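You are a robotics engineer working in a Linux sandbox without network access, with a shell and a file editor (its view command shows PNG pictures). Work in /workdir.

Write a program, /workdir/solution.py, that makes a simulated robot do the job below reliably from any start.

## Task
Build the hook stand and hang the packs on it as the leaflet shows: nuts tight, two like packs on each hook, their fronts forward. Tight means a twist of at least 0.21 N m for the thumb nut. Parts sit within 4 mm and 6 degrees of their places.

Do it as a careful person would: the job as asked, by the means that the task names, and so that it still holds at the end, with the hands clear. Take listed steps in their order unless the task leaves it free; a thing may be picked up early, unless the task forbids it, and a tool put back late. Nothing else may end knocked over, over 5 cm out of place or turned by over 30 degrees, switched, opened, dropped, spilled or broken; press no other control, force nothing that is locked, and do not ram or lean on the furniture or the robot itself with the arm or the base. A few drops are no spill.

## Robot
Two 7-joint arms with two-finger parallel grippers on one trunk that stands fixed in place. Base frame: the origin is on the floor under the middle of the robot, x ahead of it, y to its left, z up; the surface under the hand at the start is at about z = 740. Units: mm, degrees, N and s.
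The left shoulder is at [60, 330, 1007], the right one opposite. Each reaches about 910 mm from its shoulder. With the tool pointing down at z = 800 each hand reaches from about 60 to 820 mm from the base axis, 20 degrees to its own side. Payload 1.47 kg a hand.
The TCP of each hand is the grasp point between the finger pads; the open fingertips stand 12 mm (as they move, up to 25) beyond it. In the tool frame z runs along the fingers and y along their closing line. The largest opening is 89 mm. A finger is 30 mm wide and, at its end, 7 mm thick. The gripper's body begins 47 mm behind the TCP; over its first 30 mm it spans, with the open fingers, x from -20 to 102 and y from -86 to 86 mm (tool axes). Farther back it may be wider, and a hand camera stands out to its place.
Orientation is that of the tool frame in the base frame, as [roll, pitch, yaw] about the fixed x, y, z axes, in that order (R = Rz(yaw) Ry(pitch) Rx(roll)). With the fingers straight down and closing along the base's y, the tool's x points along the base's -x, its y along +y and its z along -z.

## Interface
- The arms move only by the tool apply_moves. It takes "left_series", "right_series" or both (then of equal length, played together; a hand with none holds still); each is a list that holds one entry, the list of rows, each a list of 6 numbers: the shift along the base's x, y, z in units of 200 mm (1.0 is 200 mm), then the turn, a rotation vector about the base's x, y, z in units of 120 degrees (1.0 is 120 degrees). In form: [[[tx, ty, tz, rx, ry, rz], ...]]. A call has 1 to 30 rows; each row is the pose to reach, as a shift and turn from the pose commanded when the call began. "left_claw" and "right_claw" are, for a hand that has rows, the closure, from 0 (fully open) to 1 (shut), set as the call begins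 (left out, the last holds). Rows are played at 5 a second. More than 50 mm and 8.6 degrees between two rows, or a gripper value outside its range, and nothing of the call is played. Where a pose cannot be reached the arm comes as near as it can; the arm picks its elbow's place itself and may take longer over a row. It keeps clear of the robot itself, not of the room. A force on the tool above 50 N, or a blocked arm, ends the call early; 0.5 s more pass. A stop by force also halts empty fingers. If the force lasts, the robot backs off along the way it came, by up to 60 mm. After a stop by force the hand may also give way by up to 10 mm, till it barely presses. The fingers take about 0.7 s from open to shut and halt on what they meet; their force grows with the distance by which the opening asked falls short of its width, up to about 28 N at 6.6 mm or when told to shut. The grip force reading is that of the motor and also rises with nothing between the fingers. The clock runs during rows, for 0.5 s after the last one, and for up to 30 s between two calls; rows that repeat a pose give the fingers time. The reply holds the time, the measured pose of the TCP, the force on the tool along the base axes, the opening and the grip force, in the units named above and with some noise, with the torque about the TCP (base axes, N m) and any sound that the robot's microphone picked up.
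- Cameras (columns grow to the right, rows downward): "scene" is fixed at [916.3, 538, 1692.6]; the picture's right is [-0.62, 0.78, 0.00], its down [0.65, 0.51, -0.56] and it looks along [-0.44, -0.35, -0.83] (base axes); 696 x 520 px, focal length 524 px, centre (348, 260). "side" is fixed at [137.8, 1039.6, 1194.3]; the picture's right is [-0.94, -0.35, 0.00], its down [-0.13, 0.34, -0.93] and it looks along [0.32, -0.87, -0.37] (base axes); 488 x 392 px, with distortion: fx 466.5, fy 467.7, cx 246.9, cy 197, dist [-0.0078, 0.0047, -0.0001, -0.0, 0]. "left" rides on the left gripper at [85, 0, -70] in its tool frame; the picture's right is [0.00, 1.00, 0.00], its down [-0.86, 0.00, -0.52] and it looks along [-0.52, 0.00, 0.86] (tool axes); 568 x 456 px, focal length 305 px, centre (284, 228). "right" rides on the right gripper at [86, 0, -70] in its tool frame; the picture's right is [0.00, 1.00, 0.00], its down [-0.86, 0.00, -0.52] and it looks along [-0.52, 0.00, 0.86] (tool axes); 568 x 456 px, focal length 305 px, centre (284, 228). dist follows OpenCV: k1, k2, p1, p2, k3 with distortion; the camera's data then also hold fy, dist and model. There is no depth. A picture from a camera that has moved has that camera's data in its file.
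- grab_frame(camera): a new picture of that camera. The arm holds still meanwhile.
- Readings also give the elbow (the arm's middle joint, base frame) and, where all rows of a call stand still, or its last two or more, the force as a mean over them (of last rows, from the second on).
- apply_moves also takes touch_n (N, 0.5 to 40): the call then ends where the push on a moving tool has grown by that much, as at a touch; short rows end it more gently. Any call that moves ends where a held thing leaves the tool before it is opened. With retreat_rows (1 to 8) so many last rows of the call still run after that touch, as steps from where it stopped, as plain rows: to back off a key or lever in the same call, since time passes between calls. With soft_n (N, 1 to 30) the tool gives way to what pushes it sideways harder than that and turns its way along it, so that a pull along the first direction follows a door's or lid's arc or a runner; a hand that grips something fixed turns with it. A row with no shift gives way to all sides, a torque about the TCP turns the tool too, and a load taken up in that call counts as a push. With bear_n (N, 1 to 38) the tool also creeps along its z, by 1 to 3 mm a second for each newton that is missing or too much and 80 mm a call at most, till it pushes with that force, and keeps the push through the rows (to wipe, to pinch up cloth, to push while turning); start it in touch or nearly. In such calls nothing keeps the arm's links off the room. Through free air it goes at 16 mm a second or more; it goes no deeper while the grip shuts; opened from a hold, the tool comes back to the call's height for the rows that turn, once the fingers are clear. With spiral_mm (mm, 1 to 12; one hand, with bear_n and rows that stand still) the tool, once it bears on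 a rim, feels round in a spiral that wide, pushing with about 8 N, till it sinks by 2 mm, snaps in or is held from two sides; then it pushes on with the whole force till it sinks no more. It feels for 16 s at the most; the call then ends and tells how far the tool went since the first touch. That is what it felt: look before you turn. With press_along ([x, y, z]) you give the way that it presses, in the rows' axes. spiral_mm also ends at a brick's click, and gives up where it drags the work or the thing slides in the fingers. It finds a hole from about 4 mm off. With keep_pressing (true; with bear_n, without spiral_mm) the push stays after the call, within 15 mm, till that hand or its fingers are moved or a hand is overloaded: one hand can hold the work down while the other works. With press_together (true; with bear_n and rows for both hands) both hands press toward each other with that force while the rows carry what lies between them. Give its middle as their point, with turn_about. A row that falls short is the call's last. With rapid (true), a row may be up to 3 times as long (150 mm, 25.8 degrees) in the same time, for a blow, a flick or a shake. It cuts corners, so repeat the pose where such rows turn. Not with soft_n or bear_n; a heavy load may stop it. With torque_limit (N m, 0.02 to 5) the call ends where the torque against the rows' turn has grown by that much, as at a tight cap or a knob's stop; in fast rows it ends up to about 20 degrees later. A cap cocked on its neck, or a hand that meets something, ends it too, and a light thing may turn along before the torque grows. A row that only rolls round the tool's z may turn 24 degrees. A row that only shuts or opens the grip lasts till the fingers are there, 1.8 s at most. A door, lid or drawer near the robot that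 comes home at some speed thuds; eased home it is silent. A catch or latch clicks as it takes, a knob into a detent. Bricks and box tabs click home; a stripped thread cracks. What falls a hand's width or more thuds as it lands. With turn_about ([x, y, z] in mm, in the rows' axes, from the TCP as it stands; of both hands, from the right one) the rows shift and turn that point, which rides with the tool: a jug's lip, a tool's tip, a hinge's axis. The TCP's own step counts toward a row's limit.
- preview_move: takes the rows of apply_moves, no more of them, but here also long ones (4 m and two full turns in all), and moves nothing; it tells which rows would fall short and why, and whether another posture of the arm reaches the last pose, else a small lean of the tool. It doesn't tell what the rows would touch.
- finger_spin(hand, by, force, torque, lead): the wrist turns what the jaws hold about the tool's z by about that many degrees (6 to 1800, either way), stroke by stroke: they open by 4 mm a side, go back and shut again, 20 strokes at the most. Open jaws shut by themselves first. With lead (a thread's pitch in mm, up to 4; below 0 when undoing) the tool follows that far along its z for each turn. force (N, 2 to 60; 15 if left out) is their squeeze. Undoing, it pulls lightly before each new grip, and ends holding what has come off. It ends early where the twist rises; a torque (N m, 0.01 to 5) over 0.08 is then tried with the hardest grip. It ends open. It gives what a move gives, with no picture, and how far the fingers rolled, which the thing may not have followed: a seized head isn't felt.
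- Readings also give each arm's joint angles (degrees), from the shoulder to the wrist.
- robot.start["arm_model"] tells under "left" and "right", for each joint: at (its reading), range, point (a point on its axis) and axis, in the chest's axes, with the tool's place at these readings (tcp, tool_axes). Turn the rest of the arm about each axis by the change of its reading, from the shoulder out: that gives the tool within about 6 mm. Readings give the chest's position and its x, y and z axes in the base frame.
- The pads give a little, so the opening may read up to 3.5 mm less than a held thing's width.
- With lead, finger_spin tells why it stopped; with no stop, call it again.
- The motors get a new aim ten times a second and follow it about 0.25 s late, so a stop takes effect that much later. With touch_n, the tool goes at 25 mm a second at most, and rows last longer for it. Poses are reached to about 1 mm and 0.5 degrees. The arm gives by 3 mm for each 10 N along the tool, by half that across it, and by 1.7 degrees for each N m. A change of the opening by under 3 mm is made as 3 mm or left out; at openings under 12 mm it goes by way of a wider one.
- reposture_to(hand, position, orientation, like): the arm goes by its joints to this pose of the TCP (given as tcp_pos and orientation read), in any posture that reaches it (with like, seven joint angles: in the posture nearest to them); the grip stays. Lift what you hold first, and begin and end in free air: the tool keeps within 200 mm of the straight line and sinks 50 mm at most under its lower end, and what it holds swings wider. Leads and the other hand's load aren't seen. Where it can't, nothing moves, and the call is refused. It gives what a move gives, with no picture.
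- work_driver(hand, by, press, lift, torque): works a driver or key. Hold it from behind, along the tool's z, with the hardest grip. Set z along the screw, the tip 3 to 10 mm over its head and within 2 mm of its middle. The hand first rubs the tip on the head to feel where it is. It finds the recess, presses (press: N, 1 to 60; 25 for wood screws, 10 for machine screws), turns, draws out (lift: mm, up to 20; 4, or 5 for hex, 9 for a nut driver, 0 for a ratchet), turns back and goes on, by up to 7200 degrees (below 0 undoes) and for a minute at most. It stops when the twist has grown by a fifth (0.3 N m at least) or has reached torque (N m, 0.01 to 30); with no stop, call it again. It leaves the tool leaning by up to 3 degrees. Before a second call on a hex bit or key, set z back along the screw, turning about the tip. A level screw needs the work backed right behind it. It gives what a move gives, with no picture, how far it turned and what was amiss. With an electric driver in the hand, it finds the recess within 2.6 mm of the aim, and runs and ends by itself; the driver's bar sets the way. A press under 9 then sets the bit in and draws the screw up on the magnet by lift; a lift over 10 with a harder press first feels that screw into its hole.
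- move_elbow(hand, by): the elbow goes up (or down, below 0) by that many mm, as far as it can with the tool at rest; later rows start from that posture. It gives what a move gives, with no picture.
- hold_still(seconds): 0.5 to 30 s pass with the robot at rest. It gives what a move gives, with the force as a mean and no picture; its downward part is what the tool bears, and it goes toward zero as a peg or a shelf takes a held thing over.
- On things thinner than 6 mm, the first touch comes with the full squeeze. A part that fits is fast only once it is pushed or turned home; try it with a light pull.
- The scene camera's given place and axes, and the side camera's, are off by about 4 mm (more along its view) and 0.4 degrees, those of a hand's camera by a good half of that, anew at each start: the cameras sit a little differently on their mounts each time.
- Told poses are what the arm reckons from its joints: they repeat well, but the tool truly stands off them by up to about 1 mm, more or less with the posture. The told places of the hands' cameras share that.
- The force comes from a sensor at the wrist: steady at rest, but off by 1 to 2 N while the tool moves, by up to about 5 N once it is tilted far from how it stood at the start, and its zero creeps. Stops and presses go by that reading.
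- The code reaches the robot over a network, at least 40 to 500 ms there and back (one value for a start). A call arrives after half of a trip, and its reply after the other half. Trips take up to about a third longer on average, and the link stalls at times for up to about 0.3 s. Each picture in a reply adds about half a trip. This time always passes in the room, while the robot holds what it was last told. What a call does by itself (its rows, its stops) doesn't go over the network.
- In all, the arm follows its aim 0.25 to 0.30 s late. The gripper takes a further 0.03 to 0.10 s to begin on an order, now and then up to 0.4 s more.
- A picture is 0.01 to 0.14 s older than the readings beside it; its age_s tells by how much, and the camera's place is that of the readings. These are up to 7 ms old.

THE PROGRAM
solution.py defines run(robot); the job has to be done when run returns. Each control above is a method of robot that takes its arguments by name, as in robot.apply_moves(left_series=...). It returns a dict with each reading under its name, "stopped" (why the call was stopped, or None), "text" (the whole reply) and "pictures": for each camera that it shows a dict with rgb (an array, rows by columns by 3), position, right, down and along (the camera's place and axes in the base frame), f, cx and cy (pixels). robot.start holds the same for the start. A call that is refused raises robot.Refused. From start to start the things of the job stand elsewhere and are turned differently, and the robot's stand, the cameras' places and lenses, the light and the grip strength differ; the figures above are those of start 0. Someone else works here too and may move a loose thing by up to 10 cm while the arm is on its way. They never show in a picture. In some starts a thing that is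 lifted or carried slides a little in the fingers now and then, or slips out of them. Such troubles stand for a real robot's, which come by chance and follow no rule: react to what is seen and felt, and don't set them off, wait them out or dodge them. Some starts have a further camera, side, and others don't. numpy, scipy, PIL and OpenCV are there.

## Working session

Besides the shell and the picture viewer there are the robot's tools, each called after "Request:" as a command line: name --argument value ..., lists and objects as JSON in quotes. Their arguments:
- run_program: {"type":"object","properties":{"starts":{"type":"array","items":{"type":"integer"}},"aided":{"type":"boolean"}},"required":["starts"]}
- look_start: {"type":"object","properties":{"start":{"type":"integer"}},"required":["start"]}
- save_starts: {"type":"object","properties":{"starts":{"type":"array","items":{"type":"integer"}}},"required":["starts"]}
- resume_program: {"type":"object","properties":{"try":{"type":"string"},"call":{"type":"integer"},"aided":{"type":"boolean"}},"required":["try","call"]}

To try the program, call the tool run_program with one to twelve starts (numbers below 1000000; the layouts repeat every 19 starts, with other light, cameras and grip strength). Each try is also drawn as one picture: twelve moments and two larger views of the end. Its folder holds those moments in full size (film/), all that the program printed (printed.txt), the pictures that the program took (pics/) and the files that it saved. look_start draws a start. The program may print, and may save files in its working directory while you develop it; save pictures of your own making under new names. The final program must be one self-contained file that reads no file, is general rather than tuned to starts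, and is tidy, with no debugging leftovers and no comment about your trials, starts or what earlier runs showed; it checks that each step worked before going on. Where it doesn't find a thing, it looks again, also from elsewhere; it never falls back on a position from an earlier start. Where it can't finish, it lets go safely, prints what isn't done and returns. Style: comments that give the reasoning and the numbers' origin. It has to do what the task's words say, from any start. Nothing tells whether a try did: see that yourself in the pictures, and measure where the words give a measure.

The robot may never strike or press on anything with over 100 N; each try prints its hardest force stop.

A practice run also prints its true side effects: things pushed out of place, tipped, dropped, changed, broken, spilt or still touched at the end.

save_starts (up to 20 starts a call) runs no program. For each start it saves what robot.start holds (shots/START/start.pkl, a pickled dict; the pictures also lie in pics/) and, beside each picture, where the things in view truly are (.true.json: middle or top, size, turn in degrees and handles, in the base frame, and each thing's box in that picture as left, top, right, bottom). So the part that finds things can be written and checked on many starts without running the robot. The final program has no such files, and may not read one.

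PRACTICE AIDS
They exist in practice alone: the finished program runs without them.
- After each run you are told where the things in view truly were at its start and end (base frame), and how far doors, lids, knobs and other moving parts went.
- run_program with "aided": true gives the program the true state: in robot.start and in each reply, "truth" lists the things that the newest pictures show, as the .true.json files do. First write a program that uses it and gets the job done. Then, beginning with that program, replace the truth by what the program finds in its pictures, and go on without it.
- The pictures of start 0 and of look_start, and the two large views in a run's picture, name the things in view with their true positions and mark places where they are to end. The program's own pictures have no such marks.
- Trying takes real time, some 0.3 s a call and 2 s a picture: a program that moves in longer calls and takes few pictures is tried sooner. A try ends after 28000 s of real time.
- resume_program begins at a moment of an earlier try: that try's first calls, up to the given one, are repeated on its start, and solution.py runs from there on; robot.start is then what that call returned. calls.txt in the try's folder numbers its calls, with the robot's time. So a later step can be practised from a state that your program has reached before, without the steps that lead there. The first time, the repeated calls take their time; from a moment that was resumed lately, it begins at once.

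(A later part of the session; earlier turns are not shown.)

```bash
cd /workdir && cat src/g_scout.py
```

```text
# ---------------------------------------------------------------- getting about, and keeping track of the things

STOCK = {('board', 'wood'): 1, ('base', 'green'): 1, ('bar', 'green'): 1, ('easel', 'green'): 1,
         **{('pack', colour): 2 for colour in COLOURS}, ('hook', 'dark'): 4, ('nut', 'dark'): 2, ('post', 'grey'): 2}
# x, y and spin of the left hand, high over its half of the table; the right one mirrors them.
# The camera looks along the spin, so each place is seen from several sides.
SURVEY = ((330, 170, 0), (560, 170, 10), (650, 350, 80), (400, 370, 90), (670, 370, 180),
          (450, 420, 180), (400, 470, 270), (680, 370, 270), (620, 100, 270), (400, 100, 270))
SURVEY_Z = 1050                  # the easel's top is at 1015
CLOSE, WIDE = (190, 240, 300), (300, 360)
FOUND = 0.22                     # a true match has a quality over 0.3, a false one under 0.2
SEEN = 0.35                      # the share of a shape's edges is over 0.5 where it is, and under 0.3 where not
SEATED = (3, 3, 2, 2, 2, 4)      # how a part may sit off its slot
SETTLED = (1, 1, 1, 0.1, 0.1, 0.4)


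def close_shape(thing):
    return NEAR_HOOK if thing.shape is HOOK else thing.shape


class Scout:
    """Moves one arm at a time, while the other is parked, and keeps the world true to the pictures."""

    def __init__(self, robot):
        self.arms = [Arm(robot, 'left'), Arm(robot, 'right')]
        self.world, self.active, self.lost, self.base = World(), None, [], None

    def wake(self):
        """Brings both arms from any posture into the one that the routes are planned for."""
        for arm in self.arms:
            arm.move(shifted(arm.aim, (min(0, 500 - arm.aim[0, 3]), 0, max(0, 1080 - arm.aim[2, 3]))), pace=45)
        waiting = [arm for arm in self.arms if not arm.reposture(arm.parking)]
        if not all(arm.reposture(arm.parking) for arm in waiting):
            raise Trouble('an arm cannot leave its first posture')

    def park(self):
        if self.active:
            self.go(self.active, self.active.parking, OPEN)
            self.active = None

    def go(self, arm, goal, opening=None):
        if arm is not self.active:
            self.park()
            self.active = arm
        if opening is not None and abs(opening - arm.opening) < 1.5:
            opening = None
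        at_once = opening is not None and self.world.hand_room(opening, [arm.aim]) > 6
        for attempt in range(3):
            rows = self.world.route(arm, goal, max(opening, arm.opening) if at_once else arm.opening)
            if rows and arm.follow(rows, opening if at_once else None):
                break
            if rows and arm.stopped:
                raise Trouble(f'the {arm.name} arm met something on its way')
            if attempt == 2 or arm.joints.solve(goal, 4) is None:
                raise Trouble(f'the {arm.name} arm finds no way')
            if attempt == 1 or not rows:
                self.unwind(arm)
        if opening is not None and not at_once:
            arm.grip(opening)

    def unwind(self, arm):
        """Rises into free air and takes the usual posture again."""
        u = arm.joints.polar(arm.aim, arm.q)
        if arm.aim[2, 3] < 1000:
            arm.move(backed(arm.aim, 40), shifted(backed(arm.aim, 40), 40 * EZ), pace=5, touch_n=10)
        for z in (1000, 1140):
            u[[0, 2]] = np.clip(u[0] - 60, 350, 600), np.clip(arm.aim[2, 3], z, 1140)
            arm.move(pose(arm.joints.unpolar(u)[:3, 3], arm.aim[:3, :3]), pace=30)
        arm.reposture(arm.joints.unpolar(np.r_[420, u[1:3], np.clip(u[3], -120, 120), 0, 0]))

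    def look_at(self, arm, thing, distances=CLOSE, count=2, then=None):
        views = []
        for i in range(count):
            T = self.world.lookout(arm, thing, distances, views, then if i == count - 1 else None)
            if T is None:
                raise Trouble(f'the {arm.name} arm cannot look at the {thing}')
            self.go(arm, T, None if arm.load else OPEN)
            views.append(arm.look())
        return views

    # ---- finding

    def survey(self, offset=0):
        """Pictures of the whole table. A later survey takes them from other places."""
        views = []
        for arm in sorted(self.arms, key=lambda a: a is not self.active):
            for x, y, spin in SURVEY:
                T = pose((x - offset, arm.side * (y + offset), SURVEY_Z), tool_axes(arm.side * (spin - offset / 2)))
                if arm.joints.solve(T, 6) is not None:
                    self.go(arm, T, OPEN)
                    views.append(arm.look())
            if arm.camera.table is None:
                arm.camera.table = table_colour([v for v in views if v.camera is arm.camera])
        if self.world.table is None:
            self.world.table = table_outline(views)
        return views

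    def all(self, name):
        return [t for t in self.world.things if t.kind.name == name]

    def missing(self, name, colour):
        return STOCK[name, colour] - sum(t.colour == colour for t in self.all(name))

    def open_ground(self, point):
        return self.world.table.distance(point) < 0 and all(
            t.shape.distance(carry(inv(t.T), point)) > 0 for t in self.world.things if t.shape in (EASEL, PACK))

    def find_base(self, views):
        """The base comes first: its edges tell how the cameras sit on the hands, and only then do the pictures agree."""
        for _, base in find(['base'], 'green', views, [], self.open_ground):
            if all(self.calibrated(arm, base, views) for arm in self.arms):
                self.base = base
                self.world.things.append(base)
                return

    def take_stock(self, views, anyhow=0):
        """Seeks whatever is missing in these pictures."""
        table, things = self.world.table, self.world.things
        for name, colour in STOCK:
            if self.missing(name, colour) == 0:
                continue
            # Hooks and nuts have one colour, so each dark place is tried as both. Posts stand in holders or sockets.
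            names, seeds = ['hook', 'nut'] if colour == 'dark' else [name], []
            if name == 'post':
                seeds = [t.T @ pose((x, 0, BOARD_TOP)) for t in self.all('board') for x in (-HOLDER_X, HOLDER_X)]
                seeds += [self.base.T @ pose((x, SOCKET_Y, PLATE)) for x in (-SOCKET_X, SOCKET_X)]
            for quality, thing in find(names, colour, views, list(things), self.open_ground, anyhow, seeds):
                new = all(norm(t.middle - thing.middle) > 16 for t in things if t.kind.loose)
                if quality > FOUND and new and table.distance(thing.middle) < -8 and self.missing(thing.kind.name, colour):
                    if name == 'base':
                        self.shift_stand(thing.T)
                    things.append(self.base if name == 'base' else thing)
        self.lost = [t for t in self.lost if self.missing(t.kind.name, t.colour)]

    def lose(self, thing):
        print(f'The {thing} is not where it was.')
        self.world.things.remove(thing)
        self.lost.append(thing)
        if thing.slot and thing.kind.loose:
            thing.slot.thing = None

    def shift_stand(self, T):
        """What is built on the base has gone along with it."""
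        for part in self.world.known(self.base):
            if part.slot:
                part.T, part.seen_by = T @ inv(self.base.T) @ part.T, None
        self.base.T = T

    def search(self, thing):
        """Looks round where a lost thing was last: twice from nearby, then over the whole table."""
        arm = self.viewer(thing)
        for distances, count in ((WIDE, 3), (CLOSE[1:], 3)):
            views = self.look_at(arm, thing, distances, count)
            self.watch(views)
            self.take_stock(views, 300)
            if thing not in self.lost:
                return
        self.take_stock(self.survey(30), 300)
        self.lost = [t for t in self.lost if t is not thing]

    def other(self, arm):
        return self.arms[arm is self.arms[0]]

    def viewer(self, thing):
        """The arm at work, unless the thing is far over on the other's side."""
        arm = self.active or self.arms[0]
        return arm if arm.side * thing.middle[1] > -150 and self.world.lookout(arm, thing, WIDE, []) is not None else self.other(arm)

    def watch(self, views, *without):
        """Checks the loose things that the pictures show well. Tells whether they all are where they were."""
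        gone = []
        for thing in self.world.known(*without):
            if thing.kind.loose and not thing.slot:
                others, P = self.world.bodies(thing), carry(thing.T, thing.shape.hull[::20])
                good = [v for v in views if norm(v.origin - thing.middle) < 330 and v.sees(P, others, 15).mean() > 0.7]
                if good and fit(thing.shape, thing.T, good, SEATED, others, COARSE[2:])[1] < 0.7 * SEEN:
                    gone.append(thing)
        for thing in gone:
            self.lose(thing)
        return not gone

    # ---- measuring

    def calibrated(self, arm, base, views):
        """Fits an arm's camera, and the base, to those of the pictures that show the base. Tells whether they agree."""
        others, before = self.world.bodies(base), arm.camera.mount
        views = [v for v in views if v.camera is arm.camera and len(v.edge_points(BASE, base.T, others)) > 80]
        T, share = calibrate(arm.camera, views, base.T, others) if len(views) > 2 else (None, 0)
        if share > 0.6:
            base.T = T
        else:
            arm.camera.mount = before
        return share > 0.6

    def tune(self, arm, earlier):
        """Improves the calibration with close pictures. Earlier ones only help if the base has not been moved since."""
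        views, before = self.look_at(arm, self.base, (250, 300), 4), self.base.T
        self.locate(self.base, views)
        if not self.calibrated(arm, self.base, views + (earlier if max(apart(before, self.base.T)) < 3 else [])):
            raise Trouble(f'the {arm.name} camera could not be calibrated')
        self.base.seen_by, arm.camera.tuned = arm, True

    def refit(self, thing, views):
        views = [views[i] for i in best_views(views, thing.middle, thing.kind.radius, self.world.bodies(thing), 6)]
        if views:
            T, share = settle(thing.kind, thing.T, views, self.world.known(thing), COARSE[2:])
            thing.T = T if share > SEEN else thing.T

    def locate(self, thing, views):
        """Finds a thing that is on the table in close pictures, however it has been turned."""
        known = self.world.known(thing)
        maps = [evidence(v, thing.colour, known) for v in views]
        for anyhow in (0, 300) if thing.kind.loose else (0,):
            T, quality = match(thing.kind, thing.colour, thing.middle[:2], views, maps, known, anyhow, [thing.T])
            if quality > 1.8 * FOUND:
                break
        if quality < FOUND:
            self.lose(thing)
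            raise Trouble(f'the {thing} has to be sought')
        if thing is self.base and max(apart(T, thing.T)) > 2:
            self.shift_stand(T)
        thing.T = T

    def examine(self, arm, thing, then=None):
        """Measures a thing from close by with the arm that is to work on it."""
        large = thing.shape in (BASE, BAR)
        views = self.look_at(arm, thing, (240, 300) if large else CLOSE, then=then)
        if thing.slot and thing.kind.loose:
            self.judge(thing.slot, views)
        else:
            self.locate(thing, views)
        thing.seen_by = arm
        self.watch(views, thing)

    def remeasure(self, thing, views):
        """Corrects a part that has been measured before. Tells whether nothing speaks against its being there."""
        shape, others = close_shape(thing), self.world.bodies(thing)
        if sum(len(v.edge_points(shape, thing.T, others)) for v in views) < 30:
            return True
        T, share = fit(shape, thing.T, views, SETTLED if thing.slot else (2, 2, 0.3, 0.3, 0.3, 2), others, COARSE[2:])
        there = share > SEEN and thing.kind.differ(T, thing.T)[0] < 3.5
        thing.T = T if there else thing.T
        return there

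    def judge(self, slot, views, strict=True):
        """Measures the part in a slot, and decides whether it sits as it should."""
        thing = slot.thing
        for mate in slot.mates:
            self.remeasure(mate.thing, views)
        want, others = slot.poses()[-1], self.world.bodies(thing)
        T, share = fit(close_shape(thing), thing.T, views, SEATED, others, COARSE[2:])
        if share < 1.6 * SEEN:
            # It may be anywhere on its way in, and turned.
            seeds = [P @ pose(R=turn(EZ, a)) for P in line(slot.poses()[::-1], 5) + [want] for a in (0, -12, 12, -28, 28)]
            best = max((fit(close_shape(thing), S, views, SEATED, others) for S in seeds), key=lambda f: f[1])
            T, share = best if best[1] > share + 0.1 else (T, share)
        if share < SEEN:
            self.lose(thing)
            raise Trouble(f'the {slot.name} is not to be seen in its place')
        if thing.shape is PACK and marks_seen(thing.kind, T, thing.colour, views, others) < -0.4:
            T = T @ pose(R=turn(EZ, 180))
        thing.T = T = min((T @ S for S in thing.kind.alike), key=lambda S: apart(S, want)[1])
        off, twist = norm(carry(T, thing.kind.middle) - carry(want, thing.kind.middle)), apart(T, want)[1]
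        # The task allows 4 mm and 6 degrees; a new part must leave some of that for the measuring.
        thing.placed = (off < 3 and twist < 4.5) if strict and slot.misfits < 2 else (off < 4 and twist < 6)
        print(f'The {slot.name} sits {off:.1f} mm and {twist:.1f} degrees off its place.')
```

```bash
cd /workdir && cat src/h_build.py
```

```text
# ---------------------------------------------------------------- the job

TIGHT = 0.3                      # N m; the task asks for 0.21, and the wrist's reading is not exact
SQUEEZE = 8.0                    # asking for 6.6 mm less than a thing's width gives the full grip
PATIENCE = 12                    # setbacks at one slot before giving up


class Builder(Scout):
    def __init__(self, robot):
        super().__init__(robot)
        self.slots, self.failures, self.tight = [], [], set()

    # ---- choosing

    def planner(self, thing, mates=()):
        """Changing arms takes time, and so does measuring again what the other arm has seen."""
        costs = {arm: 5.0 * (arm is not self.active) + 3.0 * (thing.seen_by is not arm)
                 + 2.0 * any(m.thing.seen_by is not arm for m in mates) for arm in self.arms}
        return Planner(self.world, thing, costs, self.failures)

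    def parts_for(self, slot):
        return [slot.thing] if slot.thing else [t for t in self.all(slot.kind.name) if t.colour == slot.colour and not t.slot]

    def choose(self, slot):
        """The next leg toward filling a slot."""
        things = self.parts_for(slot)
        # What lies on the base goes first, while it can still be reached.
        first = [t for t in things if gap(t.shape, t.T, BASE, self.base.T, 5) < 5]
        for group in (first, [t for t in things if t not in first]):
            planners = [self.planner(t, slot.mates) for t in sorted(group, key=lambda t: t.seen_by is None)]
            leg = cheapest(p.leg(p.thing.T, slot) for p in planners) or next(filter(None, (p.first_leg(slot) for p in planners)), None)
            if leg:
                return leg
        for thing in things:
            leg = self.make_room(thing, slot)
            if leg:
                return leg
            thing.seen_by = None
        raise Trouble(f'no grip brings a part to the place of the {slot.name}')

    def make_room(self, thing, slot):
        """A leg that takes away a loose thing which is in the way, of the slot or of the part."""
        def free(*without):
            planner = self.planner(thing)
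            planner.world = World(self.world.known(*without), self.world.table)
            return planner.possible(place)

        place = thing.T if self.planner(thing).possible(slot) else slot
        points = [slot.poses()[-1][:3, 3], thing.middle]
        near = {t: t.shape.distance(carry(inv(t.T), points[place is not slot])) for t in self.world.known(thing) if t.kind.loose and not t.slot}
        near = sorted((t for t in near if near[t] < 150), key=near.get)
        if near and free(*near):
            # One that is enough by itself comes first.
            for blocker in itertools.chain(filter(free, near), near):
                leg = self.planner(blocker).aside(points)
                if leg:
                    return leg
        return None

    # ---- handling

    def pick(self, leg):
        arm, thing, width = leg.arm, leg.thing, leg.grip.width
        self.go(arm, backed(thing.T @ leg.before @ leg.grip.G, leg.hover), leg.wide)
        # Things may have been moved while the arm was on its way.
        view = arm.look()
        if not (self.remeasure(thing, [view]) and self.watch([view], thing)):
            thing.seen_by = None
            raise Trouble(f'the {thing} or a neighbour has moved')
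        thing.T, thing.seen_by = thing.T @ leg.before, None
        tool = thing.T @ leg.grip.G
        arm.move(backed(tool, 40), tool, pace=5, touch_n=5)
        if apart(arm.T, tool)[0] < 2.5:
            arm.grip(width - SQUEEZE)
        if not -4.5 < arm.opening - width < 2.5:
            arm.grip(leg.wide)
            arm.move(backed(arm.aim, leg.hover), pace=10)
            raise Trouble(f'the fingers did not get hold of the {thing}')
        arm.load = Load(thing, inv(thing.T) @ arm.T, width)
        if thing.slot:
            thing.slot.misfits += 1
            thing.slot.thing = thing.slot = None

    def check_grip(self, arm, view):
        """Measures how the load lies in the fingers. It may have slid between the pads, or swung round them."""
        load, axes = arm.load, view.tool[:3, :3]
        shape, T, pads = close_shape(load.thing), view.tool @ inv(load.G), carry(view.tool, (0, 0, 15))
        best = fit(shape, T, [view], IN_FINGERS, axes=axes)
        seeds = [shifted(turned(T, turn(axes[:, 1], a), pads), axes @ (x, 0, z))
                 for x, z, a in itertools.product((0, -3.5, 3.5), (0, -3, 3, 7), (0, -6, 6, -14, 14))]
        other = max((fit(shape, S, [view], IN_FINGERS, reaches=COARSE[2:], axes=axes) for S in seeds), key=lambda f: f[1])
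        T, share = other if other[1] > best[1] + 0.06 else best
        if share < SEEN:
            raise Trouble(f'the {load.thing} is not seen in the fingers as it was taken')
        load.G, load.thing.T = inv(T) @ view.tool, T

    def insert(self, leg, way, attempt):
        """Feels along the way in. Tells whether the part got to its end; if not, the hand is back at the start."""
        arm, threading = leg.arm, leg.goal.mates and leg.thing.shape is PACK
        # A pack must not push the light stand about. Other parts are aimed 3 mm deep, which presses them home with 5 N.
        ahead = way if threading else way[:-1] + [shifted(way[-1], -3 * EZ)]
        arm.move(*ahead, pace=3.0, touch_n=2.5 + attempt if threading else 7)
        if apart(arm.T, way[-1])[0] < leg.goal.slack:
            return True
        passed = sum(apart(T, way[-1])[0] > apart(arm.T, way[-1])[0] for T in way)
        arm.move(*way[max(passed, 1) - 1::-1], pace=4)
        return False

    def place(self, leg):
        arm, goal, thing = leg.arm, leg.goal, leg.thing

        def way():
            return [P @ leg.after @ arm.load.G for P in goal.poses()]

        for attempt in range(6):
            if apart(arm.aim, way()[0])[0] > 8 or apart(arm.aim, way()[0])[1] > 4:
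                self.go(arm, way()[0])
            view = arm.look()
            self.check_grip(arm, view)
            if self.world.hand_room(leg.grip.width, line(way(), 15), [thing]) < 0.3 or arm.joints.solve(way()[-1], 2) is None:
                raise Trouble(f'the {thing} has slid too far in the fingers')
            if not all([self.remeasure(m.thing, [view]) for m in goal.mates]):
                self.check_stand(arm, goal)
            elif apart(arm.aim, way()[0])[0] < 8:
                # If the aim was not good enough, the next tries go a little round it.
                side = 0.6 * attempt * turn(EZ, 137 * attempt) @ EX if attempt > 1 else 0 * EX
                if self.insert(leg, [shifted(T, side) for T in way()], attempt):
                    return
        raise Trouble(f'the {thing} does not go in')

    def check_stand(self, arm, slot):
        """The stand may have shifted."""
        for thing in dict.fromkeys([self.base] + [m.thing for m in slot.mates]):
            self.examine(arm, thing)

    def let_go(self, leg):
        arm, thing = leg.arm, leg.thing
        # The bent arm would spring forward as the fingers open, so the push is eased first.
        if apart(arm.aim, arm.T)[0] > 1.5:
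            arm.move(between(arm.T, arm.aim, 0.25))
        arm.load, thing.T = None, leg.goal.poses()[-1]
        if leg.goal.mates:
            thing.slot, thing.placed, leg.goal.thing = leg.goal, False, thing
        if thing.shape is NUT and leg.goal.mates:
            self.tighten(arm, leg.goal)
        else:
            arm.grip(leg.release)
        arm.move(backed(arm.aim, 15), pace=5)
        arm.move(backed(arm.aim, HOVER - 15), pace=20)

    def tighten(self, arm, slot):
        """Runs the nut down its M6 stud (1 mm a turn); one call gets about two and a half of the six turns done."""
        self.tight.discard(slot)
        for _ in range(7):
            arm.call('finger_spin', by=1800, lead=1.0, torque=TIGHT)
            if 'torque asked for' in arm.stopped:
                self.tight.add(slot)
                return
            if arm.T[2, 3] < slot.poses()[-1][2, 3] + 18:
                break

    def transfer(self, leg):
        arm, thing, start = leg.arm, leg.thing, leg.thing.T
        nudge = thing.slot is leg.goal and thing.shape is PACK and apart(start, leg.goal.poses()[-1])[1] < 60
        self.failures += [(arm, P @ S @ leg.grip.G) for P, S in ((start, leg.before), (leg.goal.poses()[-1], leg.after))]
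        self.pick(leg)
        if nudge:
            # A pack that is on its hook already is only lifted off the wire and moved along it.
            way = [shifted(arm.aim, (HOLE_R - WIRE_R) * EZ)] + [P @ arm.load.G for P in leg.goal.poses()[-2:]]
            arm.move(*way, pace=2.5, touch_n=6)
        else:
            arm.move(*[shifted(arm.aim, d) for d in leg.away], pace=8)
            self.place(leg)
        del self.failures[-2:]
        self.let_go(leg)
        self.examine(arm, thing)

    def lay_down(self, arm):
        """Puts the load on a free spot; where there is none, it is lowered till it touches."""
        thing = arm.load.thing
        leg = self.planner(thing).lay_down(arm)
        if leg:
            self.go(arm, leg.goal.poses()[0] @ leg.after @ arm.load.G)
        arm.move(shifted(arm.aim, (TABLE - 20 - lowest(thing.shape, thing.T)) * EZ), pace=3, touch_n=4)
        arm.load, thing.seen_by = None, None
        arm.grip(arm.opening + 14)
        arm.move(backed(arm.aim, HOVER), pace=10)

    # ---- the whole

    def prepare(self):
        self.wake()
        for offset in (0, 30, 60):
            views = self.survey(offset)
            if not self.base:
                self.find_base(views)
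            if self.base:
                self.take_stock(views, 300 if offset else 0)
                if self.all('easel') and (offset or not any(self.missing(*item) for item in STOCK)):
                    break
        else:
            raise Trouble('the base or the leaflet is not to be found')
        for arm in (self.active, self.other(self.active)):
            self.persist(lambda: arm.camera.tuned or self.tune(arm, views))
        for thing in self.world.known(self.base):
            self.refit(thing, views)
        self.slots = leaflet_steps(self.base)

    def advance(self, slot):
        """One step toward filling a slot: a measurement, or a move of one thing."""
        things = self.parts_for(slot)
        if not things:
            self.take_stock(self.survey(15 * (slot.troubles % 5)), 300)
            raise Trouble(f'there was no part for the {slot.name}')
        # What seems to lie oddly, or has given trouble, gets a close look before any plan is made.
        for thing in things:
            if thing.seen_by is None and (slot.troubles or thing.slot or tilt_of(thing.T) > 20):
                return self.examine(self.viewer(thing), thing)
        leg = self.choose(slot)
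        for thing in [m.thing for m in leg.goal.mates] + [leg.thing]:
            if thing.seen_by is not leg.arm:
                then = backed(thing.T @ leg.before @ leg.grip.G, leg.hover) if thing is leg.thing else None
                return self.examine(leg.arm, thing, then)
        self.transfer(leg)

    def tidy_up(self):
        """After a setback: empties the hand, and finds what is lost."""
        for arm in self.arms:
            if arm.load:
                self.lay_down(arm)
        while self.lost:
            self.search(self.lost[0])

    def attempt(self, step):
        """Runs a step. Tells whether it went without trouble."""
        try:
            self.tidy_up()
            step()
            return True
        except Dropped as trouble:
            print(f'Setback: {trouble}.')
            self.lose(trouble.thing)
        except Trouble as trouble:
            print(f'Setback: {trouble}.')
        return False

    def persist(self, step):
        if not any(self.attempt(step) for _ in range(4)):
            raise Trouble('a step fails again and again')

    def review(self):
        """Looks at the whole stand once more; a later part may have disturbed an earlier one."""
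        arm = self.active
        views = self.look_at(arm, self.all('bar')[0], (260, 320), 4)
        for slot in self.slots:
            if slot.thing:
                T, share = fit(close_shape(slot.thing), slot.thing.T, views, SEATED, self.world.bodies(slot.thing), COARSE[2:])
                off, twist = slot.kind.differ(T, slot.thing.T)
                print(f'review {slot.name} {share:.2f} {off:.1f} {twist:.1f}')
                if share < SEEN or off > 2.5 or (twist > 3 and slot.kind.shape is PACK):
                    self.judge(slot, self.look_at(arm, slot.thing), strict=False)

    def open_slots(self):
        return [s for s in self.slots if not (s.thing and s.thing.placed)]

    def build(self):
        for _ in range(3):
            while self.open_slots():
                slot = self.open_slots()[0]
                slot.steps += 1
                slot.troubles += not self.attempt(lambda: self.advance(slot))
                if slot.troubles > PATIENCE or slot.steps > 6 * PATIENCE:
                    raise Trouble(f'the {slot.name} cannot be put in place')
            if self.attempt(self.review) and not self.open_slots():
                return


def run(robot):
    builder = Builder(robot)
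    try:
        builder.prepare()
        builder.build()
    except Trouble as trouble:
        print(f'Stopped: {trouble}.')
    builder.lost = []
    for _ in range(3):
        if builder.attempt(builder.park):
            break
    undone = [s.name for s in builder.open_slots()] if builder.slots else ['everything']
    print('Not done: ' + ', '.join(undone) + '.' if undone else 'The stand is built and all packs hang on it.')
```

```bash
cd /workdir && cat src/e_arm.py src/c_fit.py
```

```text
# ---------------------------------------------------------------- the arms

class Trouble(Exception):
    """A step did not go as planned."""


def split(R):
    """A tool orientation as a lean from straight down (a rotation vector) and a spin about the vertical."""
    lean = unit(np.cross(-EZ, R[:, 2])) * angle(-EZ, R[:, 2])
    return lean, heading((from_rotvec(-lean) @ R @ DOWN)[:, 0])


def tool_axes(spin, lean=(0, 0, 0)):
    return from_rotvec(lean) @ turn(EZ, spin) @ DOWN


def backed(T, distance):
    """The tool drawn back along its fingers."""
    return shifted(T, -distance * T[:3, 2])


class Kinematics:
    """The arm's joints, from the model that the robot gives."""

    WRIST = 247.0                # from the TCP back to the wrist's height, by that model

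    def __init__(self, model, chest, side):
        self.side = side
        self.at = np.array(model['at'], float)
        self.low, self.high = np.array(model['range'], float).T
        self.points = carry(chest, model['point'])
        self.axes = unit(model['axis']) @ chest[:3, :3].T
        self.cross = np.array([np.cross(np.eye(3), a) for a in self.axes])
        self.tool = chest @ pose(model['tcp'], Rotation.from_matrix(np.transpose(model['tool_axes'])).as_matrix())
        self.shoulder = self.points[0]
        # The first joint reads 0 when the arm points straight ahead; it may count either way round.
        self.sense = np.sign(self.axes[0][2])

    def forward(self, q):
        """The tool's pose, and each joint's place and axis."""
        a = np.radians(q - self.at)[:, None, None]
        turns = np.eye(3) + np.sin(a) * self.cross + (1 - np.cos(a)) * (self.cross @ self.cross)
        R, p, points, axes = np.eye(3), np.zeros(3), [], []
        for Q, point, axis in zip(turns, self.points, self.axes):
            points.append(R @ point + p)
            axes.append(R @ axis)
            R = R @ Q
            p = points[-1] - R @ point
        return pose(p, R) @ self.tool, np.array(points), np.array(axes)

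    def converge(self, T, q):
        """Joint angles near q that reach T with the elbow as upright as may be, or None."""
        q = np.array(q, float)
        for _ in range(30):
            now, points, axes = self.forward(q)
            error = np.r_[(T[:3, 3] - now[:3, 3]) / 300, np.radians(rotvec(T[:3, :3] @ now[:3, :3].T))]
            if norm(error) < 3e-3:
                return q
            J = np.c_[np.cross(axes, now[:3, 3] - points) / 300, axes].T
            J[:, 2] *= 0.2
            step = J.T @ np.linalg.solve(J @ J.T + (1e-4 + 0.02 * norm(error)) * np.eye(6), error)
            step[2] *= 0.2
            q += np.degrees(step) * min(1.0, 0.5 / np.abs(step).max())
            q[3] = max(q[3], 30.0)
        return None

    def solve(self, T, margin=10.0, near=None):
        """An elbow-up posture for the pose, off the joints' ends, the trunk and the other arm's side; or None."""
        wrist = backed(T, self.WRIST)[:3, 3]
        if not 190 + margin < norm(wrist - self.shoulder) < 745 - 2 * margin:
            return None
        if norm(wrist[:2]) < 210 + 2 * margin or self.side * T[1, 3] < 2 * margin - 300:
            return None
        a = heading(wrist - self.shoulder)
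        # The last joint is at its end when the camera's side of the hand faces the shoulder.
        first = self.sense * a, 10, 0, 110, 0, 60, self.sense * wrap(a - split(T[:3, :3])[1] - 180)
        q = self.converge(T, first if near is None else near)
        if q is not None and near is None:
            q[[4, 6]] = wrap(q[[4, 6]])
        if q is None or q[3] < 30 + margin or np.any(q < self.low + margin) or np.any(q > self.high - margin):
            return None
        return q

    def polar(self, T, q=None):
        """A pose as radius, bearing, height, roll and lean about the shoulder. Even steps in these suit the joints."""
        lean, spin = split(T[:3, :3])
        d = T[:3, 3] - self.shoulder
        a, last = heading(d), 0 if q is None else self.sense * q[6]
        return np.r_[norm(d[:2]), a, T[2, 3], last + wrap(a - spin - 180 - last), (turn(EZ, -a) @ lean)[:2]]

    def unpolar(self, u):
        R = turn(EZ, u[1])
        return pose(self.shoulder * (1, 1, 0) + R @ (u[0], 0, u[2]), R @ tool_axes(-180 - u[3], (u[4], u[5], 0)))

    @staticmethod
    def rows_between(u, v):
        """How many rows the way takes, a little under the 50 mm and 8.6 degrees that one may have."""
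        d = v - u
        mm = norm([d[0], np.radians(d[1]) * max(u[0], v[0]), d[2]])
        return max(mm / 46, np.hypot(d[1] - d[3], norm(d[4:]) + abs(np.radians(d[1])) * max(norm(u[4:]), norm(v[4:]))) / 7.6)

    def arc(self, u, v, split_rows=1):
        n = split_rows * int(np.ceil(self.rows_between(u, v)))
        return [self.unpolar(u + (v - u) * i / n) for i in range(1, n + 1)]


class Load:
    """What a hand holds: G is the tool's pose in the thing's frame."""

    def __init__(self, thing, G, width):
        self.thing, self.G, self.width = thing, G, width


class Dropped(Trouble):
    def __init__(self, thing):
        super().__init__(f'the {thing} slipped out of the fingers')
        self.thing = thing


class Arm:
    def __init__(self, robot, name):
        self.robot, self.name = robot, name
        self.side = 1 if name == 'left' else -1
        start = robot.start
        chest = pose(start['chest position'], np.transpose(start['chest axes']))
        self.joints = Kinematics(start['arm_model'][name], chest, self.side)
        self.camera, self.load = Camera(), None
        # Beside its shoulder and above everything, the hand is out of the other one's way.
        self.parking = pose((300, 560 * self.side, 1080), tool_axes(100 * self.side))
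        self.read(start)
        self.aim, self.arrivals = self.T.copy(), 0

    def read(self, reply):
        n = self.name
        self.T = pose(reply[n + '_tcp_pos'], Rotation.from_euler('xyz', reply[n + '_orientation'], degrees=True).as_matrix())
        self.q = np.array(reply[n + '_joint angles'], float)
        self.opening, self.stopped = reply[n + '_opening'], reply['stopped'] or ''
        if self.load:
            self.load.thing.T = self.T @ inv(self.load.G)

    def call(self, tool, **arguments):
        """Any tool that moves this arm by itself."""
        self.read(getattr(self.robot, tool)(hand=self.name, **arguments))
        self.aim, self.arrivals = self.T.copy(), 0

    def play(self, poses, opening=None, **options):
        """One call of apply_moves through these poses. Tells whether the last one was reached."""
        rows = [np.r_[(T[:3, 3] - self.aim[:3, 3]) / 200, rotvec(T[:3, :3] @ self.aim[:3, :3].T) / 120].tolist() for T in poses]
        if opening is not None:
            options[self.name + '_claw'] = float(np.clip(1 - opening / OPEN, 0, 1))
        self.read(self.robot.apply_moves(**{self.name + '_series': [rows]}, **options))
        distance, twist = apart(self.T, poses[-1])
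        arrived = not self.stopped and distance < 5 and twist < 3
        # Rows count from the commanded pose, which is not told. After a stop it is near the measured one,
        # and from then on the mean of the readings in free air gives it.
        if not arrived or 'bear_n' in options:
            self.aim, self.arrivals = self.T.copy(), 0
        elif 'touch_n' in options or opening is not None:
            self.aim = poses[-1]
        else:
            self.arrivals += 1
            self.aim = between(poses[-1], self.T, max(1 / self.arrivals, 0.25))
        # The pads give by 3.5 mm at the most, so a narrower grip is empty.
        if self.load and ('left the tool' in self.stopped or self.opening < max(self.load.width - 5.5, 0.6)):
            thing, self.load = self.load.thing, None
            raise Dropped(thing)
        return arrived

    def follow(self, poses, opening=None, **options):
        """Plays any number of rows, and one more for the arm to catch up."""
        poses = poses + poses[-1:]
        while poses:
            # Rows are turns from the call's first pose, so a call must stay short of half a turn.
            n = next((i for i, T in enumerate(poses[:30]) if apart(T, self.aim)[1] > 160), 30)
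            if not self.play(poses[:n], opening, **options):
                return False
            poses, opening = poses[n:], None
        return True

    def move(self, *targets, pace=20.0, **options):
        """Goes straight to each target in turn, pace mm a row."""
        return self.follow(line([self.aim, *targets], pace), **options)

    def grip(self, opening):
        self.play([self.aim] * 2, opening)

    def reposture(self, T):
        q = self.joints.solve(T, 0)
        try:
            self.call('reposture_to', position=T[:3, 3].tolist(), **({} if q is None else {'like': q.tolist()}),
                      orientation=Rotation.from_matrix(T[:3, :3]).as_euler('xyz', degrees=True).tolist())
        except self.robot.Refused:
            return False
        return apart(self.T, T)[0] < 5

    def look(self):
        picture = self.robot.grab_frame(camera=self.name)['pictures'][self.name]
        return View(self.camera, picture, self.T[:3, 3], self.opening)


# ---------------------------------------------------------------- pictures, and fitting shapes to their edges

class Camera:
    """What has been learnt about one hand's camera: its place on the hand and its colour cast."""

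    def __init__(self):
        self.mount, self.tuned, self.table = MOUNT.copy(), False, None


class View:
    """One picture of a hand camera."""

    def __init__(self, camera, picture, tcp, opening):
        self.camera, self.rgb, self.opening = camera, picture['rgb'], opening
        self.f = picture['f']
        self.c = np.array([picture['cx'], picture['cy']]) - 0.5
        self.size = np.array(self.rgb.shape[1::-1])
        if 'dist' in picture:
            K = np.array([[self.f, 0, self.c[0]], [0, picture['fy'], self.c[1]], [0, 0, 1]])
            square = np.array([[self.f, 0, self.c[0]], [0, self.f, self.c[1]], [0, 0, 1]])
            self.rgb = cv2.undistort(self.rgb, K, np.asarray(picture['dist'], float), None, square)
        # The place is taken from the TCP, so that what is seen and where the hand goes share one error.
        axes = Rotation.from_matrix(np.c_[picture['right'], picture['down'], picture['along']]).as_matrix()
        self.tool = pose(tcp, axes @ MOUNT[:3, :3].T)
        self.hand = hand_shape(opening)[1]
        # The root evens out the grain between dark and bright places.
        self.image = cv2.GaussianBlur(16 * np.sqrt(self.rgb.astype(np.float32) + 4), (0, 0), 0.6)
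        self.maps = {}

    @property
    def T(self):
        return self.tool @ self.camera.mount

    @property
    def origin(self):
        return self.T[:3, 3]

    def project(self, P):
        q = carry(inv(self.T), P)
        return self.c + self.f * q[..., :2] / np.maximum(q[..., 2:], 1.0)

    def rays(self, uv):
        uv = np.asarray(uv, float)
        return np.concatenate([(uv - self.c) / self.f, np.ones_like(uv[..., :1])], -1) @ self.T[:3, :3].T

    def on_level(self, uv, z):
        d = self.rays(uv)
        return self.origin + d * (z - self.origin[2]) / np.minimum(d[..., 2:], -1e-3)

    def sees(self, P, others=(), border=5):
        """Which points lie in the picture, and behind neither the fingers nor the other things."""
        uv = self.project(P)
        ok = ((uv > border) & (uv < self.size - border)).all(1)
        i = np.flatnonzero(ok)
        for shape, T, grow in [(self.hand, self.tool, 1.5)] + [(s, T, 1.0) for s, T in others]:
            hidden = shape.entry(T, self.origin, P[i] - self.origin, grow) < 1
            ok[i[hidden]] = False
            i = i[~hidden]
        return ok

    def edge_points(self, shape, T, others=()):
        """Indices of the shape's edge points that this picture shows."""
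        d = unit(carry(inv(T), self.origin) - shape.P)
        a, b = (d * shape.F).sum(1), (d * shape.G).sum(1)
        i = np.flatnonzero(np.where(shape.smooth, a * b < 0, np.maximum(a, b) > 0.05))
        P = carry(T, shape.P[i])
        ok = self.sees(P, others)
        return i[ok][shape.entry(T, self.origin, P[ok] - self.origin, -0.15) >= 1]

    def find_edges(self, P, tangents, reach):
        """For each point: the normal, the offset (px) of the nearest strong edge along it, and a weight."""
        uv = self.project(P)
        t = unit(self.project(P + 0.1 * tangents) - uv)
        n = np.c_[-t[:, 1], t[:, 0]]
        s = np.arange(-reach - 1.5, reach + 1.6, 0.5)
        across = uv[:, None] + s[:, None] * n[:, None]
        profile = sum(sample(self.image, across + k * t[:, None]) for k in (-1.2, 0, 1.2)) / 3
        slope, s = norm(profile[:, 2:] - profile[:, :-2]), s[1:-1]
        inner = slope[:, 1:-1]
        peaks = inner * (inner >= slope[:, :-2]) * (inner > slope[:, 2:]) * np.exp(-(s[1:-1] / reach) ** 2)
        j, k = peaks.argmax(1) + 1, np.arange(len(P))
        a, b, c = slope[k, j - 1], slope[k, j], slope[k, j + 1]
        # The grain makes slopes of about 3; a plain edge has more than 13.
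        weight = np.clip((b - 3) / 10, 0, 1) * (peaks.max(1) > 0)
        offset = s[j] + 0.25 * (a - c) / np.minimum(a - 2 * b + c, -1e-6)
        return n, np.where(weight > 0, offset, 0), weight

    def edge_terms(self, shape, T, others, reach):
        """Visible edge points, how their offsets change as they move (px/mm), the offsets and the weights."""
        i = self.edge_points(shape, T, others)
        if len(i) < 4:
            return np.zeros((0, 3)), np.zeros((0, 3)), np.zeros(0), np.zeros(0)
        P = carry(T, shape.P[i])
        n, offset, weight = self.find_edges(P, shape.T[i] @ T[:3, :3].T, reach)
        q = carry(inv(self.T), P)
        rate = np.c_[n, -(n * q[:, :2]).sum(1) / q[:, 2]] * self.f / q[:, 2:]
        return P, rate @ self.T[:3, :3].T, offset, weight


def sample(image, uv):
    uv = np.asarray(uv, np.float32)
    return cv2.remap(image, uv[..., 0], uv[..., 1], cv2.INTER_LINEAR, borderMode=cv2.BORDER_REPLICATE)


def jacobian(P, rate, frame):
    """Change of the edge offsets with shifts (mm) and turns (degrees) along the axes of a frame."""
    R = frame[:3, :3]
    return np.c_[rate @ R, np.radians(np.cross(P - frame[:3, 3], rate) @ R)]


def robust_step(J, offset, weight, scale, stiffness, gone):
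    """Least squares that discounts stray edges, with a spring back to where the fit began."""
    x = np.zeros(J.shape[1])
    for k in (3.0, 2.0, 1.0, 1.0, 1.0):
        w = weight / (1 + ((offset - J @ x) / (k * scale)) ** 2)
        x = np.linalg.solve(J.T @ (J * w[:, None]) + np.diag(stiffness), J.T @ (w * offset) - stiffness * gone)
    return x


def moved(T, frame, x):
    R = frame[:3, :3]
    return shifted(turned(T, from_rotvec(R @ x[3:]), frame[:3, 3]), R @ x[:3])


# How far a fit is expected to shift (mm) and turn (degrees) along each axis.
ON_TABLE = (10, 10, 0.01, 0.01, 0.01, 15)
ANY_WAY = (10, 10, 5, 10, 10, 15)
IN_FINGERS = (3, 0.2, 1.5, 0.2, 5, 0.2)
COARSE, FINE = (10, 7, 5, 3, 2, 2), (4, 3, 2, 1.5)


def fit(shape, T, views, freedom=ON_TABLE, others=(), reaches=FINE, axes=np.eye(3)):
    """Moves a shape till its edges lie on those in the pictures. Gives the pose and the share of edges found."""
    # Neighbouring edge points do not err independently, hence the firm spring.
    stiffness = 10 / np.asarray(freedom, float) ** 2
    gone, share = np.zeros(6), 0.0
    for reach in reaches:
        P, rate, offset, weight = map(np.concatenate, zip(*[v.edge_terms(shape, T, others, reach) for v in views]))
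        if len(P) < 10:
            return T, 0.0
        frame = pose(carry(T, shape.middle), axes)
        J = jacobian(P, rate, frame)
        x = robust_step(J, offset, weight, reach / 4, stiffness, gone)
        T, gone = moved(T, frame, x), gone + x
        share = np.mean(np.minimum(2 * weight, 1) * (np.abs(offset - J @ x) < 0.8))
    return T, share


def calibrate(camera, views, T, others=()):
    """Finds the camera's true place on the hand, and the base's pose, from views of the base from all round."""
    stiffness = 1 / np.array([20, 20, 0.02, 0.01, 0.01, 10, 4, 4, 8, 0.5, 0.5, 0.5]) ** 2
    gone = np.zeros(12)
    for reach in (14, 10, 8, 6, 4, 3, 2, 2, 1.5):
        frame = pose(T[:3, 3])
        terms = [v.edge_terms(BASE, T, others, reach) for v in views]
        J = np.vstack([np.c_[jacobian(P, rate, frame), -jacobian(P, rate, v.T)] for v, (P, rate, _, _) in zip(views, terms)])
        offset, weight = (np.concatenate([t[k] for t in terms]) for k in (2, 3))
        x = robust_step(J, offset, weight, reach / 4, stiffness * (30 if reach > 6 else 3), gone)
        T, gone = moved(T, frame, x[:6]), gone + x
        camera.mount = camera.mount @ pose(x[6:9], from_rotvec(x[9:]))
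    return T, np.mean(np.minimum(2 * weight, 1) * (np.abs(offset - J @ x) < 0.8))
```

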